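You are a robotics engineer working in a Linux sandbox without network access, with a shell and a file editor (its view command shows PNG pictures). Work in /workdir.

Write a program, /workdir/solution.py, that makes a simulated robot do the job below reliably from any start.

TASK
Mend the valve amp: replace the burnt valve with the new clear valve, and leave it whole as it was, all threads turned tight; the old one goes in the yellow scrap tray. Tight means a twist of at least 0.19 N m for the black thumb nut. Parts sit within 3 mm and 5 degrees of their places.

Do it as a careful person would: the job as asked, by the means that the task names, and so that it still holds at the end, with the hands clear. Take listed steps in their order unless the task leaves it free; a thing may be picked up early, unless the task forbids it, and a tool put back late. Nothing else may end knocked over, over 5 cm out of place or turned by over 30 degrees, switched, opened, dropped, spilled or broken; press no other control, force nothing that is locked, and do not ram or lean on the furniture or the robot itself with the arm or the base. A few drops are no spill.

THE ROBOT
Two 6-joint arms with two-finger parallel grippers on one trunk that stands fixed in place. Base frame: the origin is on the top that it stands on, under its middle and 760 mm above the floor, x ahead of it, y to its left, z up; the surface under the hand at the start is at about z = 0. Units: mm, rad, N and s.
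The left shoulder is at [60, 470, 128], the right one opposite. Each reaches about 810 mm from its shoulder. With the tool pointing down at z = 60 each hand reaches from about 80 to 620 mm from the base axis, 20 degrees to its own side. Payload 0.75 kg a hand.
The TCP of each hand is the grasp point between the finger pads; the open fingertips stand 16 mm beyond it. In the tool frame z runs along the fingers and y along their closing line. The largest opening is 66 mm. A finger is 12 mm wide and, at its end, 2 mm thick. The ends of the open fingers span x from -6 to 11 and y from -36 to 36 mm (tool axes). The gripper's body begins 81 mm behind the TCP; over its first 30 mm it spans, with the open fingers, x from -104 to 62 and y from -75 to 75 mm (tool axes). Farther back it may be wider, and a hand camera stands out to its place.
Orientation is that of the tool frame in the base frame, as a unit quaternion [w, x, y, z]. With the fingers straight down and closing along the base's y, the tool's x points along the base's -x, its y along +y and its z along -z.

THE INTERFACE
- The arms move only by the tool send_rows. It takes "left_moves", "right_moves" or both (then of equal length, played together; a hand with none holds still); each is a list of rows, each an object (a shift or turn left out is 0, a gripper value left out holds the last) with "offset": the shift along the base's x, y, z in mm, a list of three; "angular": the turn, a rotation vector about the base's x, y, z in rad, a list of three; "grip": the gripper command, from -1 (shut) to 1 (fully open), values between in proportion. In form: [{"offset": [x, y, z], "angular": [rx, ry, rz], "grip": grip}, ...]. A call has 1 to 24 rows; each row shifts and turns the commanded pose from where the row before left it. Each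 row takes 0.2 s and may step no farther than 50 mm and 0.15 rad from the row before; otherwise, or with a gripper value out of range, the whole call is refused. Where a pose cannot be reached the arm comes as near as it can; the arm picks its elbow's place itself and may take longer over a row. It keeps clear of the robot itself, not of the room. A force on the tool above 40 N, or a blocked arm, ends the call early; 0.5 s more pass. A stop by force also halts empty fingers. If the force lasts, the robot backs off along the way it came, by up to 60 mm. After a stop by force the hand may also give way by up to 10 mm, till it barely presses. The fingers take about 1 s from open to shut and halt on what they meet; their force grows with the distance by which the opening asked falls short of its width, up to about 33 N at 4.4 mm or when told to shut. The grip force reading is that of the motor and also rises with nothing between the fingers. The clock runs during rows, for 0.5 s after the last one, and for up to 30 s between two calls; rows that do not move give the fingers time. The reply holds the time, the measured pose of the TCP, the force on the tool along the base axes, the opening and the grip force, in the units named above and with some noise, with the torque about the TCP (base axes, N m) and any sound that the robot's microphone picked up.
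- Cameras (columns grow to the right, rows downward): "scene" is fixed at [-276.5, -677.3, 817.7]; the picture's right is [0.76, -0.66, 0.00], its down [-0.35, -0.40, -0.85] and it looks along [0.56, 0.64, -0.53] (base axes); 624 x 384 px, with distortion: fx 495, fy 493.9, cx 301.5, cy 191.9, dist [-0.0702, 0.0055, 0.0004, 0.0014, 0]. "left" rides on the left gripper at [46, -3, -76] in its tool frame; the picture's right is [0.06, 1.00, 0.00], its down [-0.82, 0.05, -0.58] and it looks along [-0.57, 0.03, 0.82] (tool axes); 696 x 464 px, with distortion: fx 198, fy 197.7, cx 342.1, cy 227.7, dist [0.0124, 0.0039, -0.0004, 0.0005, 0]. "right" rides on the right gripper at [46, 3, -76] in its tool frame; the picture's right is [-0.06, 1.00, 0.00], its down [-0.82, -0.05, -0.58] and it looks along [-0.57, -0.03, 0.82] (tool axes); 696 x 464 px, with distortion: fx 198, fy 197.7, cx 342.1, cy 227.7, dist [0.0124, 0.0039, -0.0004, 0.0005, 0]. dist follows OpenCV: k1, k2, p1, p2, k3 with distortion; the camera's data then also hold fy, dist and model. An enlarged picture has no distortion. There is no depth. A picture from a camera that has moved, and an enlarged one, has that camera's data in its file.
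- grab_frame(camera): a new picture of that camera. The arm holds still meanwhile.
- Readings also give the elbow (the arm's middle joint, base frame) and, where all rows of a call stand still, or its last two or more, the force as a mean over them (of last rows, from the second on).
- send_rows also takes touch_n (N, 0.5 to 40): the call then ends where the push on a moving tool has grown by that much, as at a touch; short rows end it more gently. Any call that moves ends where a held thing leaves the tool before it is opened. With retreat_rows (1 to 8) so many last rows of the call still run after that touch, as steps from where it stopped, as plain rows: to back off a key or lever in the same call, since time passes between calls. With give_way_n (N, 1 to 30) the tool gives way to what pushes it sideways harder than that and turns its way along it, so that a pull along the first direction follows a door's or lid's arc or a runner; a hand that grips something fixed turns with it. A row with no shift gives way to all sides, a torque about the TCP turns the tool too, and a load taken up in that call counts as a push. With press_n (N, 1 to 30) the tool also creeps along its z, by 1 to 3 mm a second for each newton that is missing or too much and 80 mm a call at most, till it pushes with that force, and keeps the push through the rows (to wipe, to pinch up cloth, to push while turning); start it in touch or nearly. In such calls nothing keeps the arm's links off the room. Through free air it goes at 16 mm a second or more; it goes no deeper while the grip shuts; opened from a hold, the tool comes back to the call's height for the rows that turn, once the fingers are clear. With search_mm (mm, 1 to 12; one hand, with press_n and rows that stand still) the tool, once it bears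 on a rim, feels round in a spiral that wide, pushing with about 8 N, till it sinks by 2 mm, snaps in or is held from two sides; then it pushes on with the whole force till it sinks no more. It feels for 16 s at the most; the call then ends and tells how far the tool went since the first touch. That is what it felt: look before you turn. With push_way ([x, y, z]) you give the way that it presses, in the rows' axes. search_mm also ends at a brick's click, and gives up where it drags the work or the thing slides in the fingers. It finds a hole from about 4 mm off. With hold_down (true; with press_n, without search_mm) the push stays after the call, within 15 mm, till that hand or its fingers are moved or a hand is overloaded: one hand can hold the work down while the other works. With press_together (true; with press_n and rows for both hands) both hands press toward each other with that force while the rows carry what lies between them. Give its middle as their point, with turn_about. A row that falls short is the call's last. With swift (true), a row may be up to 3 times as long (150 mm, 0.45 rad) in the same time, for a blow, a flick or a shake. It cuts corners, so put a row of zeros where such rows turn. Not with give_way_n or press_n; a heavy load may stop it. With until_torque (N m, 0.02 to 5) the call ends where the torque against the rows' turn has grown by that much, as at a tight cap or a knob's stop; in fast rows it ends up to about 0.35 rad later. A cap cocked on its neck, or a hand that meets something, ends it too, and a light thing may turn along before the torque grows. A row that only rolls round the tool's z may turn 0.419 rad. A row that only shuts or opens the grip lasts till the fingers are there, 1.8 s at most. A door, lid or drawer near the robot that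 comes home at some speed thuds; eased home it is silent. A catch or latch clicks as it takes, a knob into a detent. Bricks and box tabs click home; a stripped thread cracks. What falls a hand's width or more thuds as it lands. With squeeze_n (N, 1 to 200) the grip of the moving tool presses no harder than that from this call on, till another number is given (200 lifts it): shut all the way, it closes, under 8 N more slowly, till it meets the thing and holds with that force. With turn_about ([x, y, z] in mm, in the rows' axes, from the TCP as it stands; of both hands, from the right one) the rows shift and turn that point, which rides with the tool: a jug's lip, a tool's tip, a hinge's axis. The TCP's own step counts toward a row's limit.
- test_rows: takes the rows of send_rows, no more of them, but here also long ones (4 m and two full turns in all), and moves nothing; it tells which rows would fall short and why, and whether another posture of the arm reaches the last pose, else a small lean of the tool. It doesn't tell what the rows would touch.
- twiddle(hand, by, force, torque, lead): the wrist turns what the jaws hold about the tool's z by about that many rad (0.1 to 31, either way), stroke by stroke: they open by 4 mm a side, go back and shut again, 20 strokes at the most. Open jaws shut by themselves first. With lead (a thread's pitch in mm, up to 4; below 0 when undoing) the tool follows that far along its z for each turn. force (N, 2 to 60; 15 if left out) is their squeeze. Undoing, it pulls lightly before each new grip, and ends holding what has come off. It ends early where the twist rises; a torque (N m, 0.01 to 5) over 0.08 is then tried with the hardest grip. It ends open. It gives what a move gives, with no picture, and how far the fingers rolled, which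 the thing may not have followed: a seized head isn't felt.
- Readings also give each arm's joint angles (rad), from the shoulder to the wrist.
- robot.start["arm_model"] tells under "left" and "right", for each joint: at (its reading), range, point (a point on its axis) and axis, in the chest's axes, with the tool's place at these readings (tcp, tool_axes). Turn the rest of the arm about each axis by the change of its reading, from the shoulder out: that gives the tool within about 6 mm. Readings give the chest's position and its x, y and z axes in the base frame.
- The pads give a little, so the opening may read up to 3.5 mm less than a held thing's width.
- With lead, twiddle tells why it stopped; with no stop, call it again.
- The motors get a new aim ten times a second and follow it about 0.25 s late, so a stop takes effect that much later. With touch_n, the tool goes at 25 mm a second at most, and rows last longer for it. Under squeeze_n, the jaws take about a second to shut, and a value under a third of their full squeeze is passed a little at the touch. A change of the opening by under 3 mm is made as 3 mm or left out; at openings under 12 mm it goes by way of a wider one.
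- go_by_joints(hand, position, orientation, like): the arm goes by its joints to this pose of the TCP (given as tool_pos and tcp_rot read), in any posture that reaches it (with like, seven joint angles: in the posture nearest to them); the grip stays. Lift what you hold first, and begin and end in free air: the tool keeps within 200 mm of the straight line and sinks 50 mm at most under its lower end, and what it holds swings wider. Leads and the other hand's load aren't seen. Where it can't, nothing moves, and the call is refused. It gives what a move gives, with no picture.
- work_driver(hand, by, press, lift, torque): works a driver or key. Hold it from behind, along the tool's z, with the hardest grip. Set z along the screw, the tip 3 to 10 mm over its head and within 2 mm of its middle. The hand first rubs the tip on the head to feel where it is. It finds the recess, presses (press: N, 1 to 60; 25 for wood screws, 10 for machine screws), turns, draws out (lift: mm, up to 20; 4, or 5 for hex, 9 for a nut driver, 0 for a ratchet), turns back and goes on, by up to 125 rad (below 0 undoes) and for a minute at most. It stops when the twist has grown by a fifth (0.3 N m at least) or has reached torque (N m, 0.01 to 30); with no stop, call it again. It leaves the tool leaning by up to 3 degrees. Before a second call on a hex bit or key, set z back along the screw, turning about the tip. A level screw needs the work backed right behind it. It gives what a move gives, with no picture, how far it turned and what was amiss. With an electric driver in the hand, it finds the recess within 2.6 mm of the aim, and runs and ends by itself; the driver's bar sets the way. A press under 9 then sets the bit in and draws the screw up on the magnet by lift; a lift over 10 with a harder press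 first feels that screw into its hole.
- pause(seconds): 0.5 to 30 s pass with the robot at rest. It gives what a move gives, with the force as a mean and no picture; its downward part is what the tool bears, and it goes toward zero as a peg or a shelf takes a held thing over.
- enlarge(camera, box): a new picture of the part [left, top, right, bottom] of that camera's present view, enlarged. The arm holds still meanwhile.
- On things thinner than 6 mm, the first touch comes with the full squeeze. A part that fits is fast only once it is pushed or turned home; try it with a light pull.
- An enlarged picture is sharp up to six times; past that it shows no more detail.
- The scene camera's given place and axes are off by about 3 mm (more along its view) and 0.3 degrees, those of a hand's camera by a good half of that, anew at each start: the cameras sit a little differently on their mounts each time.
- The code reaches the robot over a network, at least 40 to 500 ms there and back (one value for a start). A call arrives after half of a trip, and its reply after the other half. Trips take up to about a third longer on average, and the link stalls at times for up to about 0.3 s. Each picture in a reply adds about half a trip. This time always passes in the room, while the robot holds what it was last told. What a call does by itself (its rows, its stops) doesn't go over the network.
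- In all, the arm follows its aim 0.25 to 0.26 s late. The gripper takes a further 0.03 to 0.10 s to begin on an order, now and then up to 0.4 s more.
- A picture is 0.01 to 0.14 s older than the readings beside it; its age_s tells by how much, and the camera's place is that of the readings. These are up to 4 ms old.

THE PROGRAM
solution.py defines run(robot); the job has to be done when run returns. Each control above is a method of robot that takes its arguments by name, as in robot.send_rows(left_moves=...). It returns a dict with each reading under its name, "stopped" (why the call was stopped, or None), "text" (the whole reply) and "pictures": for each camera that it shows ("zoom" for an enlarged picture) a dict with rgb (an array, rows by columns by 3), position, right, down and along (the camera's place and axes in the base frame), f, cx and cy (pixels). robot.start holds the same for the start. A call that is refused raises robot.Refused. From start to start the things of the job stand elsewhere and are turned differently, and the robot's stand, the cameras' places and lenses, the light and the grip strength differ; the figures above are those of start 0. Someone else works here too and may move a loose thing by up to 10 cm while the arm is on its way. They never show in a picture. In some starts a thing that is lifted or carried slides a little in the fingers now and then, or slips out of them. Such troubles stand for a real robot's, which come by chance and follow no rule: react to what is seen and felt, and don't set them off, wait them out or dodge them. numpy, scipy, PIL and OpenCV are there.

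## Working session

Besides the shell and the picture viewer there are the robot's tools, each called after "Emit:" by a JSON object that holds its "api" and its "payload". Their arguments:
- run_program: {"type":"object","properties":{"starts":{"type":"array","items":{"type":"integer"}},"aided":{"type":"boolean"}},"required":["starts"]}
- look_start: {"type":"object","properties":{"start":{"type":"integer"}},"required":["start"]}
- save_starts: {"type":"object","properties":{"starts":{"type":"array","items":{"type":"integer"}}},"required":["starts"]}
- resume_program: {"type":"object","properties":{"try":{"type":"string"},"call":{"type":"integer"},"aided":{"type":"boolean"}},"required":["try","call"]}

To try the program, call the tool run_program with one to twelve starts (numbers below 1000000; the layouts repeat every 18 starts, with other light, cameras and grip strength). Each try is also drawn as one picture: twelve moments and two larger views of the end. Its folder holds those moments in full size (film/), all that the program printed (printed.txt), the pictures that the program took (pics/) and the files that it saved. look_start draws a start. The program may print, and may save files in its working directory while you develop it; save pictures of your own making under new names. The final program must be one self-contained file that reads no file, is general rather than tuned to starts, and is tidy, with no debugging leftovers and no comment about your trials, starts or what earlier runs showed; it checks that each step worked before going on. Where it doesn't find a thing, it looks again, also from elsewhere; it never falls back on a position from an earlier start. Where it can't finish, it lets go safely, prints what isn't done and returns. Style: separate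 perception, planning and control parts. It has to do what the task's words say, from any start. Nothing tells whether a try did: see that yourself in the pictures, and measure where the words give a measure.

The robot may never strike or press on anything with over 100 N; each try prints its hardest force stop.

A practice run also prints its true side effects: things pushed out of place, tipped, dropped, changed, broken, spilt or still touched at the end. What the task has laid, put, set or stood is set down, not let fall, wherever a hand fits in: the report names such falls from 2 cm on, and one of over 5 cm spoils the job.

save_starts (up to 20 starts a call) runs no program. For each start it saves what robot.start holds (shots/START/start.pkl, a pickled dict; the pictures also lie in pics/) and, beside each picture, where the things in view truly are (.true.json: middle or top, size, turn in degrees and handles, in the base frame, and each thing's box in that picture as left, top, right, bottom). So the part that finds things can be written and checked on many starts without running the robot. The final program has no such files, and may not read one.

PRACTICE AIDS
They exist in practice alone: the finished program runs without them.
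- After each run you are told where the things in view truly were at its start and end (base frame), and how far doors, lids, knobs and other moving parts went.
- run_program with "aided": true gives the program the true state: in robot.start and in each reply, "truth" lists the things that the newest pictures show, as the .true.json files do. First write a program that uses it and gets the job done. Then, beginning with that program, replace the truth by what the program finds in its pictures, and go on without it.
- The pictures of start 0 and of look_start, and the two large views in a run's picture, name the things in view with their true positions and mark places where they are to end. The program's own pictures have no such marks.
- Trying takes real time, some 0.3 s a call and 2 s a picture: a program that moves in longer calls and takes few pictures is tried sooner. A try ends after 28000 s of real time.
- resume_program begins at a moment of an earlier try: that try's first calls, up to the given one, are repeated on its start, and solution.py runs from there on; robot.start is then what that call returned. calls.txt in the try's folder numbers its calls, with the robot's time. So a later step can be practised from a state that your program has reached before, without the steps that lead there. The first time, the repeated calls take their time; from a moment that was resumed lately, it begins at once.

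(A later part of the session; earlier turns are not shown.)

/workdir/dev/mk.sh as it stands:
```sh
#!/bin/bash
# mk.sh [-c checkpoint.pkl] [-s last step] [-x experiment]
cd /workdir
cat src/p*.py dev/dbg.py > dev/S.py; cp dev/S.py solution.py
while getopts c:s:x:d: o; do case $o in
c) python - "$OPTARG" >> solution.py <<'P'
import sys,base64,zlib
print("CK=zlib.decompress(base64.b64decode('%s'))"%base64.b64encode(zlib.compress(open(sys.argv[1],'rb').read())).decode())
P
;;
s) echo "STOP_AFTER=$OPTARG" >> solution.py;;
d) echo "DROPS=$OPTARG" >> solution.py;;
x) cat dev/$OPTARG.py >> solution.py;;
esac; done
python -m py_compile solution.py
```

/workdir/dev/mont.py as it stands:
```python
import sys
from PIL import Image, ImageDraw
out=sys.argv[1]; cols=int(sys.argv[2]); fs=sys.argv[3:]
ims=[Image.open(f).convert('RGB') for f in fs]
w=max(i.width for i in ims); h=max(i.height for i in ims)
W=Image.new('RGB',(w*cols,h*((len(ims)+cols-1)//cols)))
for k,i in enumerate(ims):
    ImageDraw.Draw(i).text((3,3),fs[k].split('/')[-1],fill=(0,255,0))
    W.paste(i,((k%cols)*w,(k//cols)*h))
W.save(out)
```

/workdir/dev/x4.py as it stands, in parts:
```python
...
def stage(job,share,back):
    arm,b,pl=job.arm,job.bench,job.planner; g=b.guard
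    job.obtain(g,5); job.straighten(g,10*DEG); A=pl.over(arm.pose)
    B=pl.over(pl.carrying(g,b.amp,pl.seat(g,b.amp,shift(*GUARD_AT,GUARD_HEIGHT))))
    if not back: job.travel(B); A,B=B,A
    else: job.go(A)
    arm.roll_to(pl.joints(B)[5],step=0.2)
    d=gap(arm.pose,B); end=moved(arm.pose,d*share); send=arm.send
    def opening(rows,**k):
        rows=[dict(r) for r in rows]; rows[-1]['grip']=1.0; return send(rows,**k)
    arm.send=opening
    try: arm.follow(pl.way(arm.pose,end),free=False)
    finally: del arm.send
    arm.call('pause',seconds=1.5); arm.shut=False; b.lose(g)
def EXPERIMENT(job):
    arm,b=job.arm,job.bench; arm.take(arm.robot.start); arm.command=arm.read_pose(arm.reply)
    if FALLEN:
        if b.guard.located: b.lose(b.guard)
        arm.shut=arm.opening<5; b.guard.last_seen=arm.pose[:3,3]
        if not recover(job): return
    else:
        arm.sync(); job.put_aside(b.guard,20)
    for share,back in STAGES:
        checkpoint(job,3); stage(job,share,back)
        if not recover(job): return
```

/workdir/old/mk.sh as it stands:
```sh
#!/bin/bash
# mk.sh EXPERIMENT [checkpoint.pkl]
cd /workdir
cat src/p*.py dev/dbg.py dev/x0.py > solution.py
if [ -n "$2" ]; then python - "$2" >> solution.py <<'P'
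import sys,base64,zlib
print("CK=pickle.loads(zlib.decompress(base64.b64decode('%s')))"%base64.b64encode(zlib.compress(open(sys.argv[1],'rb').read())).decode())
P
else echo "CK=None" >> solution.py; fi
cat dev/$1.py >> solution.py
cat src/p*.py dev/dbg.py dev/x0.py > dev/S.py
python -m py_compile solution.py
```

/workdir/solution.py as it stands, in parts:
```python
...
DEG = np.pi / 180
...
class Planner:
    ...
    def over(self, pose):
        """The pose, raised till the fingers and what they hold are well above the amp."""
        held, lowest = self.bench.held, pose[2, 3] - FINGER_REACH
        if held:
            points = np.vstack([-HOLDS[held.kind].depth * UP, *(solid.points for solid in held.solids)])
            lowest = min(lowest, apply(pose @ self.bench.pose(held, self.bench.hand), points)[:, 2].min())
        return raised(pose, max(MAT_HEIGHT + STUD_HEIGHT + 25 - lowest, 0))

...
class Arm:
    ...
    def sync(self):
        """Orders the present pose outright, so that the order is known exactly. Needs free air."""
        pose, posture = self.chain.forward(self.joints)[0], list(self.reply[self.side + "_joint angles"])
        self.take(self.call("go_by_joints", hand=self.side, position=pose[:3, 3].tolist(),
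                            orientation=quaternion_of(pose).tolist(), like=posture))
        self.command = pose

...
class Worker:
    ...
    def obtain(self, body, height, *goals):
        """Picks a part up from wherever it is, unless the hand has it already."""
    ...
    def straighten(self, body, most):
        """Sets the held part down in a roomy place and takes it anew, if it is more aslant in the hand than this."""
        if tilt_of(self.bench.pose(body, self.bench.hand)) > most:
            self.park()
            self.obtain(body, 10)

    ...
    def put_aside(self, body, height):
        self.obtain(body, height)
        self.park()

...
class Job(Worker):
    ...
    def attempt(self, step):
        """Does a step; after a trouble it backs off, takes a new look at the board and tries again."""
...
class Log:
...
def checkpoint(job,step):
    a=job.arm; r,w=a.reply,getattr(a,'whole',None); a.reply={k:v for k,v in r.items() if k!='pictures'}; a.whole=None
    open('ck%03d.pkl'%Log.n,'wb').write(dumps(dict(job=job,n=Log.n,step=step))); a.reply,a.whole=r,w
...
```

```bash
cd /workdir && cat src/p5_control.py
```

```text
# ======================================================================================
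# Control
# ======================================================================================

class Friction:
    """Learns how far each joint comes to rest off its order: its sag, plus its play in the way that it last went."""

    PLAY = np.array([4.5, 11.0, 9.0, 2.5, 2.5, 3.0]) * 1e-3
    SCATTER = np.array([2.0, 3.0, 3.0, 1.5, 1.5, 1.5]) * 1e-3
    CHANGE = np.array([0.005, 0.04, 0.03, 0.005, 0.02, 0.005])
    BOUNDS = (-0.035, 0.0), (0.025, 0.02)

    def __init__(self):
        self.state = np.column_stack([np.zeros(6), self.PLAY])
        self.cov = np.array([np.diag([0.015, 0.3 * play]) ** 2 for play in self.PLAY])

    def lag(self, way):
        return self.state[:, 0] + way * self.state[:, 1]

    def explains(self, lag, way):
        return lag is not None and abs(lag - self.lag(way)).max() < 0.06

    def learn(self, lag, way, distance):
        for joint, (state, cov) in enumerate(zip(self.state, self.cov)):
            cov += np.diag([7e-4 + self.CHANGE[joint] * distance, self.PLAY[joint] * (0.02 + 0.2 * distance)]) ** 2
            if way[joint]:
                row = np.array([1, way[joint]])
                gain = cov @ row / (row @ cov @ row + self.SCATTER[joint] ** 2)
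                state[:] = np.clip(state + gain * (lag[joint] - row @ state), *self.BOUNDS)
                cov -= np.outer(gain, row @ cov)


class Arm:
    """Moves one hand to true poses, by way of the bench's estimate of the reading errors.

    The big joints stick and slip, so the last millimetres are made sideways by the wrist alone,
    and up and down by the shoulder alone.
    """

    SHOULDER, WRIST = [1], [3, 4, 5]
    STIFFNESS = np.array([120, 250, 260, np.inf, np.inf, np.inf])
    WRIST_RANGE = 2.85
    CONTACT = 18.0

    def __init__(self, robot, side):
        self.robot, self.side, self.chain = robot, side, Chain(robot.start, side)
        self.command = self.read_pose(robot.start)
        self.whole = Picture(robot.start["pictures"][side])
        self.bench = Bench(self.chain, inverse(self.command) @ self.whole.pose)
        self.friction, self.trim, self.shut = Friction(), np.zeros(6), False
        self.take(robot.start)
        self.bench.calibrate(self.whole)

    def read_pose(self, reply):
        return quaternion_frame(reply[self.side + "_tcp_rot"], reply[self.side + "_tool_pos"])

    def take(self, reply):
        rough = np.array(reply[self.side + "_joint angles"])[self.chain.live]
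        joints = self.chain.solve(self.read_pose(reply), rough)
        self.reply, self.opening = reply, reply[self.side + "_opening"]
        self.bench.follow(rough if joints is None else joints, self.opening)

    @property
    def joints(self):
        return self.bench.joints

    @property
    def pose(self):
        return self.bench.pose(self.bench.hand)

    @property
    def twist(self):
        """The torque against a roll that tightens, friction included."""
        return -self.command[:3, 2] @ self.reply[self.side + "_torque"]

    @property
    def push(self):
        return self.reply[self.side + "_wrist_force"][2]

    def heard(self, sound):
        return sound in str(self.reply.get("heard", ""))

    def call(self, control, **arguments):
        try:
            return getattr(self.robot, control)(**arguments)
        except self.robot.Refused as refusal:
            raise Trouble(f"the robot refused a call ({refusal})") from refusal

    def sync(self):
        """Orders the present pose outright, so that the order is known exactly. Needs free air."""
        pose, posture = self.chain.forward(self.joints)[0], list(self.reply[self.side + "_joint angles"])
        self.take(self.call("go_by_joints", hand=self.side, position=pose[:3, 3].tolist(),
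                            orientation=quaternion_of(pose).tolist(), like=posture))
        self.command = pose

    def lag(self):
        orders = self.chain.solve(self.command, self.joints)
        return None if orders is None else orders - self.joints

    def rows_to(self, orders, least=1):
        rows, last = [], self.command
        for joints in orders:
            pose = self.chain.forward(joints)[0]
            step, last = gap(last, pose), pose
            count = int(np.ceil(max(norm(step[:3]) / 48, norm(step[3:]) / 0.145, least)))
            rows += [{"offset": (step[:3] / count).tolist(), "angular": (step[3:] / count).tolist()}] * count
        return rows

    def send(self, rows, **options):
        """Plays the rows; True if they ran to their end."""
        for first in range(0, len(rows), 24):
            batch = rows[first:first + 24]
            self.take(self.call("send_rows", **{self.side + "_moves": batch}, **options))
            if self.reply["stopped"]:
                self.command = self.read_pose(self.reply)
                return False
            for row in batch:
                self.command = moved(self.command, np.r_[row.get("offset", (0, 0, 0)), row.get("angular", (0, 0, 0))])
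        return True

    def drive(self, path, free=True):
        """Goes through these joint readings. A free move must meet nothing; its miss teaches the joints' friction."""
        before, anchor, way, orders = self.joints, self.joints, np.zeros(6), []
        for joints in path:
            if not self.chain.allows(joints):
                raise Trouble("a pose is out of the arm's reach")
            going = abs(joints - anchor) > 8e-4
            way, anchor = np.where(going, np.sign(joints - anchor), way), np.where(going, joints, anchor)
            orders.append(joints + self.friction.lag(way))
        self.trim = np.zeros(6)
        arrived = self.send(self.rows_to(orders, 2 / len(orders)))
        if free:
            if not arrived or self.push > self.CONTACT or not self.friction.explains(self.lag(), way):
                raise Trouble("the hand was held up on its way")
            self.friction.learn(self.lag(), way, norm((self.joints - before)[:3]))

    def joints_for(self, pose, near=None):
        joints = self.bench.joints_for(pose, self.joints if near is None else near)
        if joints is None:
            raise Trouble("a pose is out of the arm's reach")
        return joints

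    def follow(self, poses, free=True):
        path = [self.joints]
        for pose in poses:
            path.append(self.joints_for(pose, path[-1]))
        self.drive(path[1:], free)

    def glide(self, goal, step, free=True):
        """Goes straight to the goal, by this many mm a row."""
        start = self.pose
        way = gap(start, goal)
        count = int(np.ceil(max(norm(way[:3]) / step, norm(way[3:]) / 0.1, 1)))
        self.follow([moved(start, way * k / count) for k in range(1, count + 1)], free)

    def fine_steps(self, goal, tip):
        """The turns of shoulder and of wrist that bring a tool point to its place, and how far each moves it."""
        pose, twists = self.chain.forward(self.joints)
        twists[:3] += np.cross(twists[3:].T, apply(pose, tip)).T
        task, used = twists[[0, 1, 2, 5]] * np.c_[[1, 1, 1, 60]], self.SHOULDER + self.WRIST
        step = np.zeros(6)
        step[used] = np.linalg.solve(task[:, used], task @ (self.joints_for(goal) - self.joints))
        shoulder = step * np.isin(range(6), self.SHOULDER)
        return shoulder, norm(task @ shoulder), step - shoulder, norm(task @ (step - shoulder))

    def settle(self, goal, tolerance, tip=(0, 0, 0), above=0.0):
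        """Brings a tool point to its place at the goal, or so far above it that the shoulder alone takes it there."""
        shoulder, _, _, _ = self.fine_steps(goal, tip)
        lift = self.fine_steps(raised(goal, above), tip)[0] - shoulder
        for _ in range(3):
            shoulder, _, wrist, _ = self.fine_steps(goal, tip)
            rest = self.joints_for(goal) - self.joints - shoulder - wrist
            if norm(rest[[0, 2]]) < 0.009:
                break
            self.drive([self.joints + shoulder + wrist + rest + lift])
        for _ in range(5):
            shoulder, _, wrist, beside = self.fine_steps(goal, tip)
            high = abs(self.pose[2, 3] - goal[2, 3] - above) > 1 + above / 5
            if beside < tolerance and not high:
                break
            self.drive([self.joints + wrist + high * (shoulder + lift)])

    def sink(self, depth):
        """Lowers the hand slowly by the shoulder alone."""
        shoulder = self.fine_steps(raised(self.pose, -depth), (0, 0, 0))[0]
        shares = np.linspace(0, 1, 2 + int(depth / 1.5))[1:]
        self.drive([self.joints + shoulder * share for share in shares], free=False)

    def bear(self, line, force):
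        """Pushes down with this force (pulls up with a negative one) while keeping to the line of a pose."""
        joints = self.joints_for(raised(line, self.pose[2, 3] - line[2, 3]))
        self.trim = (self.trim + 0.8 * (joints - self.joints)) if force else np.zeros(6)
        give = self.chain.torques(joints, -force * UP) / self.STIFFNESS
        return self.send(self.rows_to([joints + self.friction.lag(0) + self.trim + give], 2))

    def relax(self):
        """Takes all push off the hand where it is."""
        return self.bear(self.pose, 0)

    def rise(self, height, **options):
        """Shifts straight up, or down, by plain rows, which need no exact knowledge of the order."""
        count = int(np.ceil(abs(height) / 10))
        return self.send([{"offset": [0.0, 0.0, float(height / count)]}] * count, **options) if count else True

    def roll(self, angle, step=0.41, **options):
        """Rolls about the tool's axis, positive to tighten."""
        count = int(np.ceil(abs(angle) / step))
        return self.send([{"angular": (self.command[:3, 2] * angle / count).tolist()}] * count, **options)

    def roll_to(self, wrist, **options):
        return abs(self.joints[5] - wrist) < 0.02 or self.roll(self.joints[5] - wrist, **options)

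    def grip(self, opening, **options):
        self.shut = opening == 0
        return self.send([{"grip": float(np.clip(opening / 33 - 1, -1, 1))}], **options)

    def picture(self):
        self.whole = Picture(self.call("grab_frame", camera=self.side)["pictures"][self.side])
        return self.whole

    def close_up(self, point, zoom=3.0):
        """An enlarged picture round a point of the view, of which a whole picture has just been taken."""
        half = self.whole.size / zoom / 2
        pixel = self.whole.project(apply(inverse(self.bench.pose(self.bench.camera)), point))
        centre = np.clip(pixel, half, self.whole.size - half)
        box = [int(v) for v in (*(centre - half), *(centre + half))]
        picture = Picture(self.call("enlarge", camera=self.side, box=box)["pictures"]["zoom"])
        picture.lens = frame(self.whole.pose[:3, :3].T @ picture.pose[:3, :3])
        return picture
```

```bash
cd /workdir && python - <<'E'
import re
s=open('dev/x4.py').read()
s=s.replace("    job.obtain(g,5); job.straighten(g,10*DEG); A=pl.over(arm.pose)","    job.attempt(lambda: (job.obtain(g,5), job.straighten(g,10*DEG))); A=pl.over(arm.pose)")
s=s.replace("""        checkpoint(job,3); stage(job,share,back)
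""","""        checkpoint(job,3); print('stage',share,back,'from',Log.n)
        try: stage(job,share,back)
        except Trouble as e: print('real',e)
""")
s=s.replace("arm.sync(); job.put_aside(b.guard,20)","arm.sync(); job.attempt(lambda: job.put_aside(b.guard,20))")
open('dev/x4.py','w').write(s)
E
ls runs/069_start229/ck* runs/069_start223/ck*; bash dev/mk.sh -c runs/069_start231/ck157.pkl -x x4; echo "FALLEN=False; STAGES=[(0.8,0),(0.7,0),(0.45,0),(0.55,0),(0.4,1)]" >> solution.py; python -m py_compile solution.py
```

```text
runs/069_start223/ck000.pkl
runs/069_start223/ck005.pkl
runs/069_start223/ck079.pkl
runs/069_start223/ck155.pkl
runs/069_start223/ck179.pkl
runs/069_start223/ck183.pkl
runs/069_start223/ck215.pkl
runs/069_start223/ck261.pkl
runs/069_start223/ck286.pkl
runs/069_start223/ck401.pkl
runs/069_start223/ck494.pkl
runs/069_start229/ck000.pkl
runs/069_start229/ck005.pkl
runs/069_start229/ck087.pkl
runs/069_start229/ck161.pkl
runs/069_start229/ck184.pkl
runs/069_start229/ck188.pkl
runs/069_start229/ck222.pkl
runs/069_start229/ck262.pkl
runs/069_start229/ck294.pkl
runs/069_start229/ck421.pkl
runs/069_start229/ck517.pkl
```

Emit:
{"api": "resume_program", "payload": {"try": "069_start231", "call": 157, "aided": true}}

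```text
start 231: the program ran to its end; ended at 465 s after 237 calls; force stops 0; side effects: none; picture: runs/075_start231/film.png
truly, at the start (base frame, mm): red valve amp middle [258.0, 150.0, 88.0], turned -90.0 degrees; steel valve guard middle [240.0, 150.0, 146.0], turned -90.0 degrees; clear valve middle [240.0, 186.0, 103.0], turned -90.0 degrees; clear valve middle [220.0, -35.0, 54.0], turned -90.0 degrees; black thumb nut middle [240.0, 242.0, 158.0], turned -90.0 degrees; black thumb nut middle [240.0, 58.0, 158.0], turned -90.0 degrees; burnt valve middle [240.0, 114.0, 103.0], turned -90.0 degrees; amp scrap top [309.0, -82.0, 15.0], turned -90.0 degrees; music box lid middle [268.0, -630.0, 80.0], turned to -0.0 degrees (shut 0.0, open 100.0); valve amp leaflet middle [464.0, 356.0, 133.0], turned -90.0 degrees; coffee mill crank middle [490.0, -383.0, 101.0], turned to 0.0 degrees (shut 0.0, open 360.0); coffee bean jar middle [470.0, -470.0, 50.0], turned -90.0 degrees; music box crank middle [280.0, -657.0, 40.0], turned to 0.0 degrees (shut 0.0, open 360.0); music box middle [270.0, -630.0, 38.0], turned -90.0 degrees; coffee pot middle [270.0, -263.0, 45.0], turned 90.0 degrees; tea glass middle [450.0, -620.0, 43.0], turned 90.0 degrees
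truly, at the end (base frame, mm): red valve amp middle [258.0, 150.0, 88.0], turned -90.0 degrees; steel valve guard middle [258.0, 312.0, 18.0], turned 5.0 degrees; clear valve middle [240.0, 186.0, 103.0], turned -90.0 degrees; clear valve middle [220.0, -35.0, 54.0], turned -90.0 degrees; black thumb nut middle [279.0, 420.0, 17.0], turned -94.0 degrees; black thumb nut middle [240.0, 420.0, 17.0], turned -81.0 degrees; burnt valve middle [240.0, 114.0, 103.0], turned -90.0 degrees; amp scrap top [309.0, -82.0, 15.0], turned -90.0 degrees; music box lid middle [268.0, -630.0, 80.0], turned to -0.0 degrees (shut 0.0, open 100.0); coffee mill crank middle [490.0, -383.0, 101.0], turned to 0.0 degrees (shut 0.0, open 360.0); coffee bean jar middle [470.0, -470.0, 50.0], turned -90.0 degrees; music box crank middle [280.0, -657.0, 40.0], turned to 0.0 degrees (shut 0.0, open 360.0); repair work board middle [265.0, 150.0, 13.0], turned -90.0 degrees; music box middle [270.0, -630.0, 38.0], turned -90.0 degrees; yellow scrap tray middle [309.0, -82.0, 22.0], turned -90.0 degrees; coffee pot middle [270.0, -263.0, 45.0], turned 90.0 degrees
truly, parts that move: music box lid turns from 0 (shut) to 100 (open) degrees: -0 at the start, -0 to -0 on the way, -0 at the end; coffee mill crank turns from 0 (shut) to 360 (open) degrees: 0 at the start, 0 to 0 on the way, 0 at the end; music box crank turns from 0 (shut) to 360 (open) degrees: 0 at the start, 0 to 0 on the way, 0 at the end; soda stand head slides from 0 (shut) to 150 (open) mm: 0 at the start, 0 to 0 on the way, 0 at the end; soda siphon stand gas button slides from 0 (shut) to 6 (open) mm: -0 at the start, -0 to -0 on the way, -0 at the end
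stage 0.8 0 from 178
fell: ([258.0, 312.0, 18.0], 5.0, 'tilt', 180, [11.0, 24.0]) call 198
Trouble: staged.
Trouble: the guard is nowhere to be seen.
Trouble: the guard is nowhere to be seen.
-> False ([258.0, 312.0, 18.0], 5.0, 'tilt', 180, [11.0, 24.0]) call 394
```

```bash
cd /workdir && ls runs/075_start231/L*.png | head -30; grep -v "lag\|settled" runs/075_start231/log.txt | sed -n '/RECOVER/,$p' | cut -c1-200 | head -20; cat dev/rp.py; cat dev/t43.py
```

```text
runs/075_start231/L161.png
runs/075_start231/L164.png
runs/075_start231/L168.png
runs/075_start231/L172.png
runs/075_start231/L178.png
runs/075_start231/L181.png
runs/075_start231/L184.png
runs/075_start231/L191.png
runs/075_start231/L202d.png
runs/075_start231/L203.png
runs/075_start231/L204c.png
runs/075_start231/L204s.png
runs/075_start231/L205c.png
runs/075_start231/L206c.png
runs/075_start231/L207c.png
runs/075_start231/L208c.png
runs/075_start231/L210.png
runs/075_start231/L211c.png
runs/075_start231/L211s.png
runs/075_start231/L212c.png
runs/075_start231/L213c.png
runs/075_start231/L214c.png
runs/075_start231/L216.png
runs/075_start231/L217c.png
runs/075_start231/L217s.png
runs/075_start231/L218c.png
runs/075_start231/L219c.png
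runs/075_start231/L220c.png
runs/075_start231/L221c.png
runs/075_start231/L223.png
== RECOVER
- retreat
#199 go_by_joints t 290.6 p [261.6 291.2 209.8] J6 0.723 F [0.1 0.6 2.2] T [0.01 0.06 0.01] op 65.7 0.1  
- survey
#200 1r [0.0 0.0 0.0] 0.00 g66 t 291.4 p [261.6 291.2 209.8] J6 0.723 F [-0.1 -0.5 1.2] T [0.02 0.00 0.01] op 65.7 0.1  
- travel
#201 8r [-18.3 -145.7 128.9] 0.09 t 293.6 p [244.8 146.6 331.4] J6 1.140 F [-2.0 4.3 -4.6] T [-0.04 -0.04 -0.03] op 65.7 0.1  
   calibrate [47.64 -2.94 -76.50 -28.19 -26.53 83.59]
   discover True [268.9 156.5 11.7 0.0 0.0 2.2] [0.0 -0.4 -0.1 0.0 0.0 0.0] [-2.0 0.1 0.1 -0.0 2.2 -4.9]
- spot
#203 look board:72/0.94 amp:158/0.79 nut0:33/0.91 nut1:34/0.91 v0:22/0.77 v1:22/0.50 new:20/0.70 | hand [-17.3 4.3 318.9 -0.4 -0.4 -0.1] corr [-0.0 -0.0 0.0 -0.0 -0.0 -0.0]
   not shown guard 297/0.02
   patches guard ['[251 316 25]', '[276 260 153]', '[118 463 14]', '[201 95 153]']
   not shown guard 311/0.21
   not shown guard 423/0.14
   not shown guard 281/0.05
   not shown guard 460/0.06
- travel
#209 7r [26.3 151.4 -39.4] 0.00 t 300.1 p [270.2 295.0 295.7] J6 0.782 F [2.2 -2.9 3.5] T [0.02 0.11 0.03] op 65.7 0.0  
- spot
import sys; sys.path.insert(0,'/workdir/dev')
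from S import *
import glob,os,json
def pics(run):
    r='/workdir/runs/'+run; fs=sorted(glob.glob(r+'/pics/*.png'),key=lambda f:int(os.path.basename(f).split('_')[0]))[3:]
    calls=[int(l.split()[0]) for l in open(r+'/calls.txt') if l.split()[-1] in('grab_frame','enlarge')]
    return dict(zip(calls,fs))
def pic(f):
    d=json.load(open(f[:-4]+'.json')); d['rgb']=np.array(Image.open(f).convert('RGB')); return Picture(d)
def mount_of(w,p): return inverse(w.chain.forward(w.joints)[0])@p.pose
def goto(w,p,M,op=None):
    w.follow(w.chain.solve(p.pose@inverse(M),w.joints),w.opening if op is None else op)
from rp import *
import re
L=sorted(glob.glob('/workdir/runs/069_start231/L*.pkl')); 
ck=[int(re.findall(r'call (\d+)',l)[0]) for l in open('/workdir/runs/069_start231/log.txt') if l.startswith('== STEP 3')][0]
w,p=load_look('/workdir/runs/069_start231/L%03d'%(ck-1)); M=mount_of(w,p); P=pics('068_start231')
w.lose(w.guard); n=0
for c in [c for c in P if 184<=c<=280]:
    p=pic(P[c]); t=time.process_time()
    if 'zoom' not in P[c]:
        whole=p; goto(w,p,M,66); f=w.update(p); patches=w.patches(w.guard,p) 
        print(c,'whole',fm(w.pose(w.camera)[:3,3],0),[len(g)//2 for g in find_grilles(p)]); continue
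    p.lens=frame(whole.pose[:3,:3].T@p.pose[:3,:3]); s=w.snapshot()
    r=w.recognise(w.guard,patches[0] if patches else shift(),p); f=Fit(w,p); f.match(2)
    print('   ',c,[len(g)//2 for g in find_grilles(p)],r,*((fm(apply(w.pose(w.guard),(0,0,-6.5))),'tilt %.0f'%(tilt_of(w.pose(w.guard))/DEG),'%d/%.2f'%f.agreement(w.guard)) if r else ()),'%.1fs'%(time.process_time()-t))
    if r and n<3: draw(f,'/workdir/v/g%d.png'%n); n+=1
    w.restore(s)
```

```bash
cd /workdir && cat src/p3_perception.py
```

```text
# ======================================================================================
# Perception
# ======================================================================================

def brightness(rgb):
    return rgb.sum(-1) + 45.0


CUES = {
    "blue": lambda c: 3 * (c[..., 2] - c[..., 0]) / brightness(c),
    "warm": lambda c: 3 * (c[..., 0] - c[..., 2]) / brightness(c),
    "red": lambda c: 3 * (c[..., 0] - (c[..., 1] + c[..., 2]) / 2) / brightness(c),
    "light": lambda c: np.log(brightness(c)),
    "dark": lambda c: -np.log(brightness(c)),
}


def hue_within(centre, width, least_saturation, least_value):
    return lambda h, s, v: (abs(wrap(h - centre, 360)) < width) & (s > least_saturation) & (v > least_value)


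COLOURS = {
    "red": hue_within(0, 13, 0.4, 0.1),
    "blue": hue_within(210, 30, 0.2, 0.08),
    "warm": hue_within(45, 23, 0.1, 0.15),
    "yellow": hue_within(56, 10, 0.45, 0.3),
    "glaring": lambda h, s, v: v > 0.9,
    "grey": lambda h, s, v: s * v < 0.22 * v + 0.03,
    "dark": lambda h, s, v: v < 0.65 * cv2.morphologyEx(v, cv2.MORPH_CLOSE, np.ones((35, 35), np.uint8)),
}


class Picture:
    """One picture with its lens. Points are given in the camera's own frame."""

    def __init__(self, data):
        self.rgb = np.asarray(data["rgb"], np.float32)
        self.size = np.array(self.rgb.shape[1::-1])
        self.focal = np.array([data["f"], data.get("fy", data["f"])])
        self.centre = np.array([data["cx"], data["cy"]])
        self.dist = np.array(data.get("dist", np.zeros(5)), float)
        self.pose = axes_frame([data["right"], data["down"], data["along"]], data["position"])
        self.lens = np.eye(4)

    def project(self, points):
        depth = np.maximum(points[..., 2], 1.0)
        x, y = points[..., 0] / depth, points[..., 1] / depth
        k1, k2, p1, p2, k3 = self.dist
        r2 = np.minimum(x * x + y * y, 6.0)
        gain = 1 + r2 * (k1 + r2 * (k2 + r2 * k3))
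        bent = np.stack([x * gain + 2 * p1 * x * y + p2 * (r2 + 2 * x * x),
                         y * gain + 2 * p2 * x * y + p1 * (r2 + 2 * y * y)], -1)
        return bent * self.focal + self.centre

    def shows(self, points, border=4):
        pixels = self.project(points)
        inside = np.all((pixels > border) & (pixels < self.size - 1 - border), axis=-1)
        return inside & (points[..., 2] > 15)

    def colours(self, pixels):
        pixels = pixels.astype(np.float32)
        return cv2.remap(self.rgb, pixels[..., 0], pixels[..., 1], cv2.INTER_LINEAR,
                         borderMode=cv2.BORDER_REPLICATE)

    def mask(self, colour):
        """Where the picture has this colour."""
        smooth = cv2.GaussianBlur(self.rgb, (0, 0), 0.8) / 255
        return COLOURS[colour](*cv2.split(cv2.cvtColor(smooth, cv2.COLOR_RGB2HSV)))

    def find_edges(self, pixels, normals, cue, reach):
        """Searches along each outward normal; gives the way to the best edge, and its strength."""
        steps = np.arange(-reach - 4, reach + 4.01, 0.5)
        lines = pixels[:, None] + steps[:, None] * normals[:, None]
        along = normals[:, None, ::-1] * (-1, 1)
        profile = sum(self.colours(lines + k * along) for k in (-1, 0, 1)) / 3
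        change = 2 * gaussian_filter1d(profile, 1.5, axis=1, order=1)
        if cue == "any":
            strength = 1.7 * norm(change, axis=2) / gaussian_filter1d(brightness(profile), 3, axis=1)
        else:
            strength = -2 * gaussian_filter1d(CUES[cue](profile), 2, axis=1, order=1)
        rows = np.arange(len(pixels))
        best = 8 + np.argmax((strength * np.exp(-0.35 * (steps / reach) ** 2))[:, 8:-8], axis=1)
        slope = np.einsum("nsc,nc->ns", change, profile[rows, best + 4] - profile[rows, best - 4])
        near = best[:, None] + np.arange(-3, 4)
        peak = near[rows, np.argmax(slope[rows[:, None], near], axis=1)]
        before, at, after = (slope[rows, peak + k] for k in (-1, 0, 1))
        fraction = np.clip(0.5 * (before - after) / np.minimum(before - 2 * at + after, -1e-6), -1, 1)
        return steps[peak] + 0.5 * fraction, strength[rows, best]


class Body:
    """A rigid thing whose pose is estimated, relative to the thing that carries it."""

    def __init__(self, name, solids, slot):
        self.name, self.kind, self.solids, self.slot = name, name.split()[-1], solids, slot
        self.parent, self.seat, self.located, self.last_seen = None, np.eye(4), False, np.zeros(3)


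class World:
    """One Kalman filter over the arm's reading errors, the camera's mount and all parts' poses."""

    JOINT_ERROR = np.array([1.5, 1.5, 1.5, 2.5, 2.5, 3.0]) * DEG
    HAND_ERROR = np.array([0.7, 0.7, 0.7, 0.4 * DEG, 0.4 * DEG, 0.4 * DEG])
    MOUNT_ERROR = np.array([2.0, 2.0, 2.0, 0.2 * DEG, 0.2 * DEG, 0.2 * DEG])

    def __init__(self, chain, mount):
        self.chain, self.joints, self.opening = chain, chain.zero, 66.0
        self.roll = mount[0, 0]
        self.state, self.cov = np.zeros(6), np.diag(self.JOINT_ERROR ** 2)
        self.bodies = []
        self.hand, self.camera = self.add("hand", []), self.add("camera", [])
        self.put(self.hand, None, np.eye(4), self.HAND_ERROR)
        self.put(self.camera, self.hand, mount, self.MOUNT_ERROR)

    def add(self, name, solids):
        body = Body(name, solids, slice(len(self.state), len(self.state) + 6))
        self.state, self.cov = np.pad(self.state, (0, 6)), np.pad(self.cov, (0, 6))
        self.bodies.append(body)
        return body

    @property
    def parts(self):
        return [body for body in self.bodies if body.solids and body.located]

    def put(self, body, parent, seat, doubt):
        """Starts a body's estimate anew, at this pose on this parent."""
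        body.parent, body.seat, body.located = parent, seat, True
        self.state[body.slot] = self.cov[body.slot] = self.cov[:, body.slot] = 0
        self.loosen(body, doubt)

    def loosen(self, body, doubt):
        self.cov[body.slot, body.slot] += np.diag(np.square(doubt))

    def snapshot(self):
        return self.state.copy(), self.cov.copy(), [(body.parent, body.seat, body.located) for body in self.bodies]

    def restore(self, snapshot):
        self.state, self.cov = snapshot[0].copy(), snapshot[1].copy()
        for body, placing in zip(self.bodies, snapshot[2]):
            body.parent, body.seat, body.located = placing

    def follow(self, joints, opening):
        """Takes new joint readings; what was known of the hand's local error fades as it moves."""
        kept, slot = np.exp(-norm(joints - self.joints) / 0.3), self.hand.slot
        self.joints, self.opening = joints, opening
        self.state[slot] *= kept
        self.cov[slot] *= kept
        self.cov[:, slot] *= kept
        self.loosen(self.hand, self.HAND_ERROR * np.sqrt(1 - kept ** 2))

    def layout(self, state):
        """Each body's pose, and how it moves with the state."""
        result = {None: (np.eye(4), np.zeros((6, len(state))))}

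        def place(body):
            if body not in result:
                base, sway = place(body.parent)
                sway = sway.copy()
                if body is self.hand:
                    base, sway[:, :6] = self.chain.forward(self.joints + state[:6])
                pose = base @ body.seat @ small(state[body.slot])
                sway[:, body.slot] = twist_map(frame((base @ body.seat)[:3, :3], pose[:3, 3]))
                result[body] = pose, sway
            return result[body]

        for body in self.bodies:
            place(body)
        return result

    def pose(self, body, on=None):
        layout = self.layout(self.state)
        return inverse(layout[on][0]) @ layout[body][0]

    def joints_for(self, pose, near):
        """The joint readings at which the hand truly has this pose, or None."""
        offsets = self.state[:6]
        joints = self.chain.solve(pose @ inverse(small(self.state[self.hand.slot])), near + offsets)
        return None if joints is None else joints - offsets

    def behind_fingers(self, points):
        """Which points (camera frame) lie behind the fingers, at their present opening."""
        x, y = np.moveaxis(points[..., :2] / np.maximum(points[..., 2:], 1.0), -1, 0)
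        across, down = abs(x + self.roll * y), y - self.roll * x + 0.228
        tip = self.opening * 0.0052
        return (down > -0.04 + 0.08 * (across - tip)) & (across > tip * (1 + 1.08 * np.maximum(down, 0)) - 0.035)


class Edges:
    """Points on a solid's outline (in its body's frame), and where the picture shows them."""

    def __init__(self, body, solid, points, pixels, normals, found):
        self.body, self.solid, self.points = body, solid, points
        self.pixels, self.normals, self.found = pixels, normals, found


class Fit:
    """Brings the outlines of the parts onto the edges in a picture of the hand's camera."""

    SPACING = 6.0

    def __init__(self, world, picture):
        self.world, self.picture = world, picture
        self.state, self.cov, self.edges = world.state, world.cov, []

    def outline(self, solid, to_view):
        """Evenly spread points of a solid's silhouette, with their pixels and outward normals."""
        corners = apply(to_view, solid.points)
        if corners[:, 2].max() < 15:
            return None
        eye = inverse(to_view)[:3, 3]
        towards = solid.points - eye
        if solid.planes is None:
            if eye[2] < solid.points[0, 2] + 1:
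                return None
            axis = np.array([0, 0, -1.0])
        else:
            axis = -solid.planes[np.argmax(solid.planes @ np.r_[eye, 1]), :3]
        if (towards @ axis).min() < 1:
            return None
        side = np.cross(axis, np.eye(3)[np.argmin(abs(axis))])
        flat = towards @ np.column_stack([side, np.cross(axis, side)]) / (towards @ axis)[:, None]
        ring = solid.points[ConvexHull(flat).vertices]
        ring = np.vstack([ring, ring[:1]])
        run = np.r_[0, np.cumsum(norm(np.diff(ring, axis=0), axis=1))]
        depth = max(norm(towards, axis=1).min(), 60.0)
        count = int(np.clip(run[-1] * self.picture.focal[0] / depth / self.SPACING, 12, 260))
        at = (np.arange(count) + 0.5) * run[-1] / count
        points, ahead, behind = (np.column_stack([np.interp(at + d, run, c, period=run[-1]) for c in ring.T])
                                 for d in (0, 0.4 * run[-1] / count, -0.4 * run[-1] / count))
        straight = norm(ahead - behind, axis=1) > 0.77 * run[-1] / count
        keep = straight & self.picture.shows(apply(to_view, points))
        pixels, ahead, behind = (self.picture.project(apply(to_view, p[keep])) for p in (points, ahead, behind))
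        normals = (ahead - behind)[:, ::-1] * (1, -1)
        return points[keep], pixels, normals / (norm(normals, axis=1, keepdims=True) + 1e-9)

    def hidden(self, points, layout, margin=0.0):
        """Which of these points (base frame) the fingers or other solids hide from the camera."""
        camera = layout[self.world.camera][0]
        result = self.world.behind_fingers(apply(inverse(camera), points))
        for body in self.world.parts:
            to_body = inverse(layout[body][0])
            eye, ends = apply(to_body, camera[:3, 3]), apply(to_body, points)
            length = norm(ends - eye, axis=1)
            for solid in body.solids:
                if solid.planes is None or not solid.opaque:
                    continue
                height = solid.planes @ np.r_[eye, 1] - margin
                rate = (ends - eye) @ solid.planes[:, :3].T
                cross = -height / np.where(abs(rate) < 1e-9, 1e-9, rate)
                enters = np.where(rate < 0, cross, 0).max(1)
                leaves = np.where(rate >= 0, cross, np.inf).min(1)
                result |= (enters < leaves) & (enters < 1 - (1.5 + 2 * margin) / length)
        return result

    def visible(self, solids):
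        """What is in view of the outlines of these (body, solid) pairs: body, solid, points, pixels, normals."""
        layout = self.world.layout(self.state)
        to_camera = inverse(layout[self.world.camera][0] @ self.picture.lens)
        drawn = [(body, solid, self.outline(solid, to_camera @ layout[body][0])) for body, solid in solids]
        drawn = [(body, solid, outline) for body, solid, outline in drawn if outline and len(outline[0])]
        if not drawn:
            return []
        points = [apply(layout[body][0], outline[0]) for body, _, outline in drawn]
        seen = np.split(~self.hidden(np.vstack(points), layout), np.cumsum([len(each) for each in points])[:-1])
        return [(body, solid, *(values[keep] for values in outline))
                for (body, solid, outline), keep in zip(drawn, seen) if keep.any()]

    def match(self, reach):
        """Looks for the edges of all solids that can't be mistaken within this reach (pixels)."""
        layout, solids = self.world.layout(self.state), []
        for body in self.world.parts:
            for solid in body.solids:
                depth = norm(apply(layout[body][0], solid.points.mean(0)) - layout[self.world.camera][0][:3, 3])
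                if solid.cue and reach <= max(2.5, solid.clear * self.picture.focal[0] / depth):
                    solids.append((body, solid))
        self.edges = []
        for body, solid, points, pixels, normals in self.visible(solids):
            way, strength = self.picture.find_edges(pixels, normals, solid.cue, reach)
            self.edges.append(Edges(body, solid, points, pixels + way[:, None] * normals, normals, strength > 0.04))

    def slide(self, body, reach):
        """Shifts a body's outline sideways by up to reach mm. Gives the best contrast along it, and that shift."""
        steps = np.arange(-reach, reach + 0.1, 1.5)
        shifts = np.stack(np.meshgrid(steps, steps, [0.0]), -1).reshape(-1, 3)
        to_camera = inverse(self.world.pose(self.world.camera) @ self.picture.lens)
        total, count = np.zeros(len(shifts)), 20
        for _, solid, points, _, normals in self.visible([(body, solid) for solid in body.solids if solid.cue]):
            pixels = self.picture.project(apply(to_camera, apply(self.world.pose(body), points) + shifts[:, None]))
            across = normals * self.picture.focal[0] / 300
            inner, outer = self.picture.colours(pixels - across), self.picture.colours(pixels + across)
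            contrast = (1.7 * norm(inner - outer, axis=-1) / brightness((inner + outer) / 2) if solid.cue == "any"
                        else CUES[solid.cue](inner) - CUES[solid.cue](outer))
            total, count = total + np.clip(contrast, 0, 0.4).sum(1), count + len(points)
        return total.max() / count, shifts[np.argmax(total)]

    def misfit(self, edges, layout):
        """The misfit in pixels, its change with the state, and the misfit that is to be expected."""
        (pose, sway), (camera, camera_sway) = layout[edges.body], layout[self.world.camera]
        camera = camera @ self.picture.lens
        points = apply(pose, edges.points)
        seen = apply(inverse(camera), points)
        error = np.sum((self.picture.project(seen) - edges.pixels) * edges.normals, axis=1)
        scale = self.picture.focal[0] / seen[:, 2:]
        pull = scale * np.column_stack([edges.normals, -np.sum(edges.normals * seen[:, :2], axis=1) / seen[:, 2]])
        pull = pull @ camera[:3, :3].T
        slope = np.hstack([pull, np.cross(points, pull)]) @ (sway - camera_sway)
        return error, slope, np.hypot(0.35, 0.15 * norm(pull, axis=1))

    def solve(self, reach):
        prior, cov = self.world.state, self.world.cov
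        for _ in range(4 if self.edges else 0):
            layout = self.world.layout(self.state)
            error, slope, noise = map(np.concatenate, zip(*(self.misfit(e, layout) for e in self.edges)))
            noise = np.maximum(noise, reach / 8)
            weight = np.concatenate([e.found for e in self.edges]) / (1 + (error / noise) ** 2) / (3 * noise) ** 2
            information = slope.T @ (slope * weight[:, None])
            self.cov = np.linalg.solve(np.eye(len(prior)) + cov @ information, cov)
            self.state = prior + self.cov @ (slope.T @ (weight * (slope @ (self.state - prior) - error)))

    def doubt(self):
        """The angle by which the least certain part may lie off its expected place in the view."""
        layout, angles = self.world.layout(self.state), [1.2 * DEG]
        camera, camera_sway = layout[self.world.camera]
        for body in self.world.parts:
            pose, sway = layout[body]
            sway, way = sway - camera_sway, pose[:3, 3] - camera[:3, 3]
            sway = np.cross((sway[:3] + np.cross(sway[3:].T, pose[:3, 3]).T).T, way / (way @ way))
            angles.append(2 * np.sqrt(np.trace(sway.T @ self.cov @ sway)))
        return min(max(angles), 6 * DEG)

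    def track(self):
        """Fits from coarse to fine."""
        reach = self.doubt() * self.picture.focal[0]
        while True:
            self.match(max(round(reach), 2))
            self.solve(reach)
            if reach < 1.5:
                return self
            reach *= 0.55

    def agreement(self, *things):
        """How many outline points of these bodies or solids are in view, and the share that lies on edges."""
        layout, good = self.world.layout(self.state), [np.zeros(0)]
        for edges in self.edges:
            if edges.body in things or edges.solid in things:
                error, _, noise = self.misfit(edges, layout)
                good.append(edges.found & (abs(error) < 2 * noise))
        good = np.concatenate(good)
        return len(good), good.sum() / max(len(good), 1)

    def shows(self, thing, share=0.55):
        count, good = self.agreement(thing)
        return count >= 12 and good >= share

    def score(self, *bodies):
        count, good = self.agreement(*bodies)
        return count * (good - 0.4)

    def accept(self):
        self.world.state, self.world.cov = self.state.copy(), (self.cov + self.cov.T) / 2


class FingerFit(Fit):
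    """Brings the outline of the fingers onto the edges in a picture, which tells how the camera sits on the hand."""

    def doubt(self):
        return 7 * DEG

    def match(self, reach):
        world, layout = self.world, self.world.layout(self.state)
        to_camera, self.edges = inverse(layout[world.camera][0]) @ layout[world.hand][0], []
        for side in (-1, 1):
            for start, end in (FINGER_EDGES + (0, world.opening / 2, 0)) * (1, side, 1):
                points = np.linspace(start, end, 2 + int(norm(end - start) / 2.5))
                pixels = self.picture.project(apply(to_camera, points))
                way = pixels[-1] - pixels[0]
                normals = np.tile(way[::-1] * (-side, side) / norm(way), (len(points), 1))
                ways, strength = self.picture.find_edges(pixels, normals, "dark", reach)
                self.edges.append(Edges(world.hand, None, points, pixels + ways[:, None] * normals, normals,
                                        strength > 0.06))
```

```bash
cd /workdir && ls runs/073_start231/L2*.png | head -24 | tr '\n' ' '; python dev/mont.py v/m.png 2 runs/075_start231/L210.png runs/075_start231/L212c.png runs/075_start231/L205c.png runs/075_start231/L203.png
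```

```text
runs/073_start231/L203.png runs/073_start231/L214d.png runs/073_start231/L215.png runs/073_start231/L216c.png runs/073_start231/L216s.png runs/073_start231/L217c.png runs/073_start231/L218c.png runs/073_start231/L219c.png runs/073_start231/L221.png runs/073_start231/L222c.png runs/073_start231/L222s.png runs/073_start231/L223c.png runs/073_start231/L224c.png runs/073_start231/L225c.png runs/073_start231/L227.png runs/073_start231/L228c.png runs/073_start231/L228s.png runs/073_start231/L229c.png runs/073_start231/L230c.png runs/073_start231/L231c.png runs/073_start231/L233.png runs/073_start231/L234c.png runs/073_start231/L234s.png runs/073_start231/L235c.png 
```

View /workdir/v/m.png

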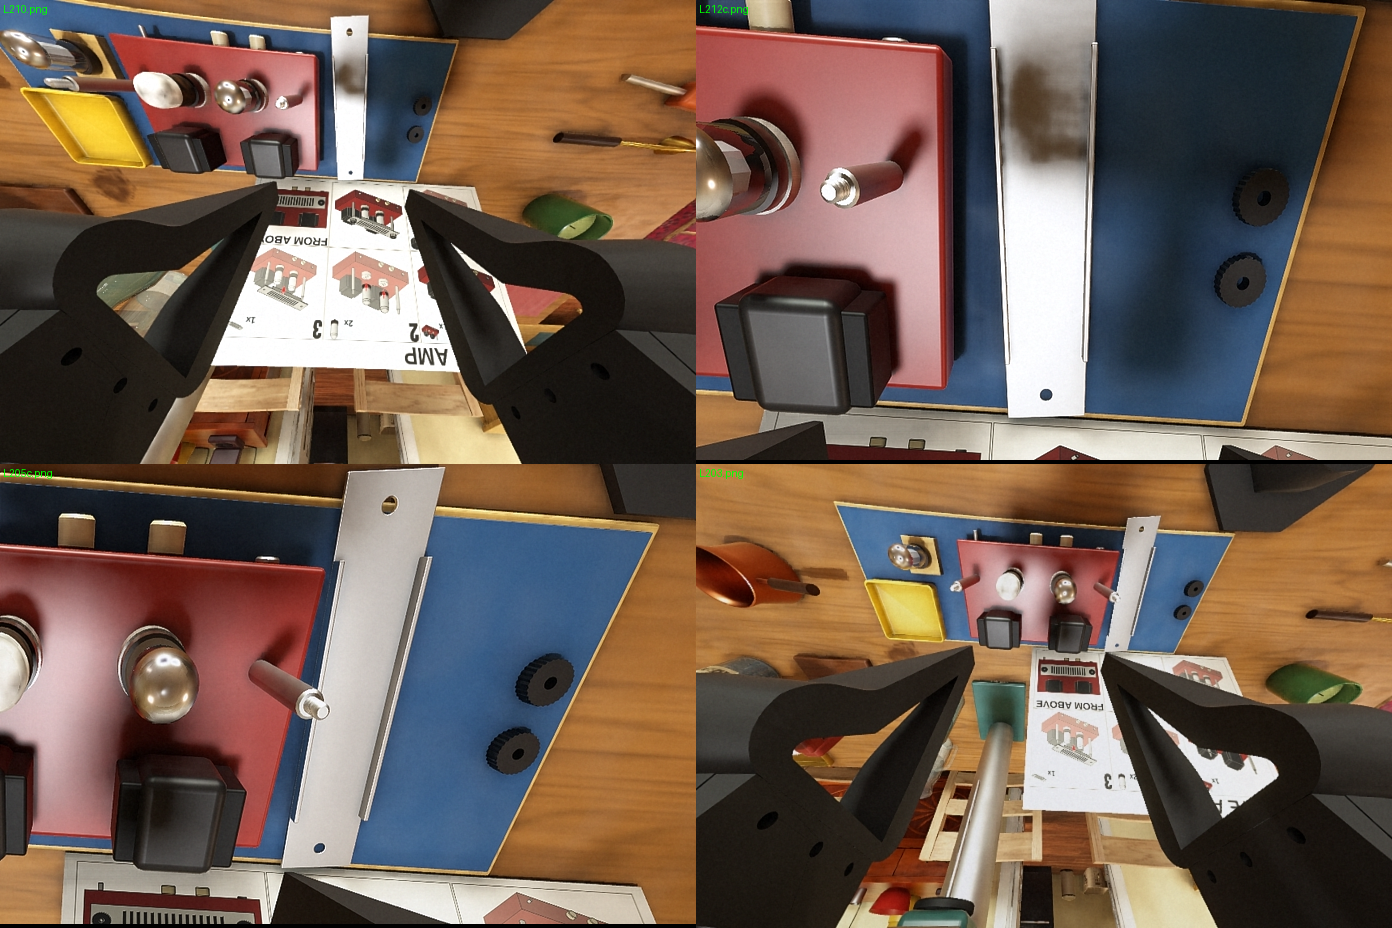

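```bash
cd /workdir && sed -n 1,125p src/p1_geometry.py; ls runs/075_start231/ck* runs/073_start231/ck*; cat dev/ed.py
```

```text
"""Mend the valve amp: guard off, burnt valve to the scrap tray, new valve in, guard and nuts back.

Units are mm, rad, N and s. Poses are 4 x 4 matrices, twists are (shift, turn) six-vectors.
"""
from contextlib import suppress

import cv2
import numpy as np
from numpy.linalg import norm
from scipy.ndimage import gaussian_filter1d, value_indices
from scipy.spatial import ConvexHull, cKDTree
from scipy.spatial.transform import Rotation

DEG = np.pi / 180
UP = np.array([0.0, 0.0, 1.0])


class Trouble(Exception):
    """A step did not work."""


# ======================================================================================
# Geometry
# ======================================================================================

def rot(vector):
    return cv2.Rodrigues(np.array(vector, float))[0]


def rotvec(matrix):
    return Rotation.from_matrix(matrix).as_rotvec()


def frame(rotation=None, origin=(0, 0, 0)):
    pose = np.eye(4)
    pose[:3, 3] = origin
    if rotation is not None:
        pose[:3, :3] = rotation
    return pose


def quaternion_frame(quaternion, origin):
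    return frame(Rotation.from_quat(np.roll(quaternion, -1)).as_matrix(), origin)


def quaternion_of(pose):
    return np.roll(Rotation.from_matrix(pose[:3, :3]).as_quat(), 1)


def axes_frame(axes, origin):
    return frame(Rotation.from_matrix(np.array(axes, float).T).as_matrix(), origin)


def shift(x=0.0, y=0.0, z=0.0):
    return frame(None, (x, y, z))


def upright(origin, yaw=0.0):
    return frame(rot((0, 0, yaw)), origin)


def small(twist):
    return frame(rot(twist[3:]), twist[:3])


def inverse(pose):
    return frame(pose[:3, :3].T, -pose[:3, :3].T @ pose[:3, 3])


def apply(pose, points):
    return np.asarray(points, float) @ pose[:3, :3].T + pose[:3, 3]


def gap(start, goal):
    """The shift and turn, in base axes, that lead from one pose to another."""
    return np.r_[goal[:3, 3] - start[:3, 3], rotvec(goal[:3, :3] @ start[:3, :3].T)]


def moved(pose, twist):
    return frame(rot(twist[3:]) @ pose[:3, :3], pose[:3, 3] + twist[:3])


def twist_map(pose):
    """Maps a twist in a frame's own axes to the same motion about the base's origin."""
    result = np.zeros((6, 6))
    result[:3, :3] = result[3:, 3:] = pose[:3, :3]
    result[:3, 3:] = np.cross(pose[:3, 3], pose[:3, :3].T).T
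    return result


def yaw_of(pose):
    """The heading that lies square to the frame's y axis."""
    return np.arctan2(-pose[0, 1], pose[1, 1])


def tilt_of(pose):
    return np.arccos(min(abs(pose[2, 2]), 1.0))


def raised(pose, height):
    return shift(z=height) @ pose


def heading_way(yaw):
    return np.array([np.cos(yaw), np.sin(yaw), 0.0])


def spread(sideways, height, tilt=0.0, yaw=0.0):
    """The standard deviations of a pose, given in mm and degrees."""
    return np.array([sideways, sideways, height, tilt * DEG, tilt * DEG, yaw * DEG])


def wrap(angle, period=2 * np.pi):
    return (angle + period / 2) % period - period / 2


def pointing_down(point, yaw, lean=0.0):
    """A tool pose with the camera behind the fingers, which lean forward along the heading."""
    return frame(rot((0, 0, yaw)) @ rot((0, np.pi - lean, 0)), point)


class Chain:
    """The kinematics of one arm, from the robot's own description of it."""

    def __init__(self, start, side):
runs/073_start231/ck158.pkl
runs/073_start231/ck188.pkl
runs/073_start231/ck210.pkl
runs/075_start231/ck178.pkl
runs/075_start231/ck198.pkl
def sub(f,a,b):
    f='/workdir/'+f; s=open(f).read(); assert s.count(a)==1,(f,a,s.count(a)); open(f,'w').write(s.replace(a,b))
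def between(f,a,b,new):
    f='/workdir/'+f; s=open(f).read(); i=s.index(a); j=s.index(b,i) if b else len(s); open(f,'w').write(s[:i]+new+s[j:])
```

```bash
cd /workdir && grep "patches" runs/073_start231/log.txt | head -5; python dev/mont.py v/m.png 2 runs/073_start231/L215.png runs/073_start231/L217c.png runs/073_start231/L221.png runs/073_start231/L223c.png
```

```text
   patches guard ['[261 343 25]', '[116 451 14]', '[279 268 153]', '[201 106 153]']
   patches guard ['[251 158 153]', '[120 448 14]', '[300 435 25]']
   patches guard ['[348 186 153]', '[130 473 14]', '[320 303 25]']
   patches guard ['[336 241 153]', '[103 463 14]', '[193 131 153]']
   patches guard ['[375 363 14]', '[343 301 153]', '[211 156 153]', '[170 63 14]']
```

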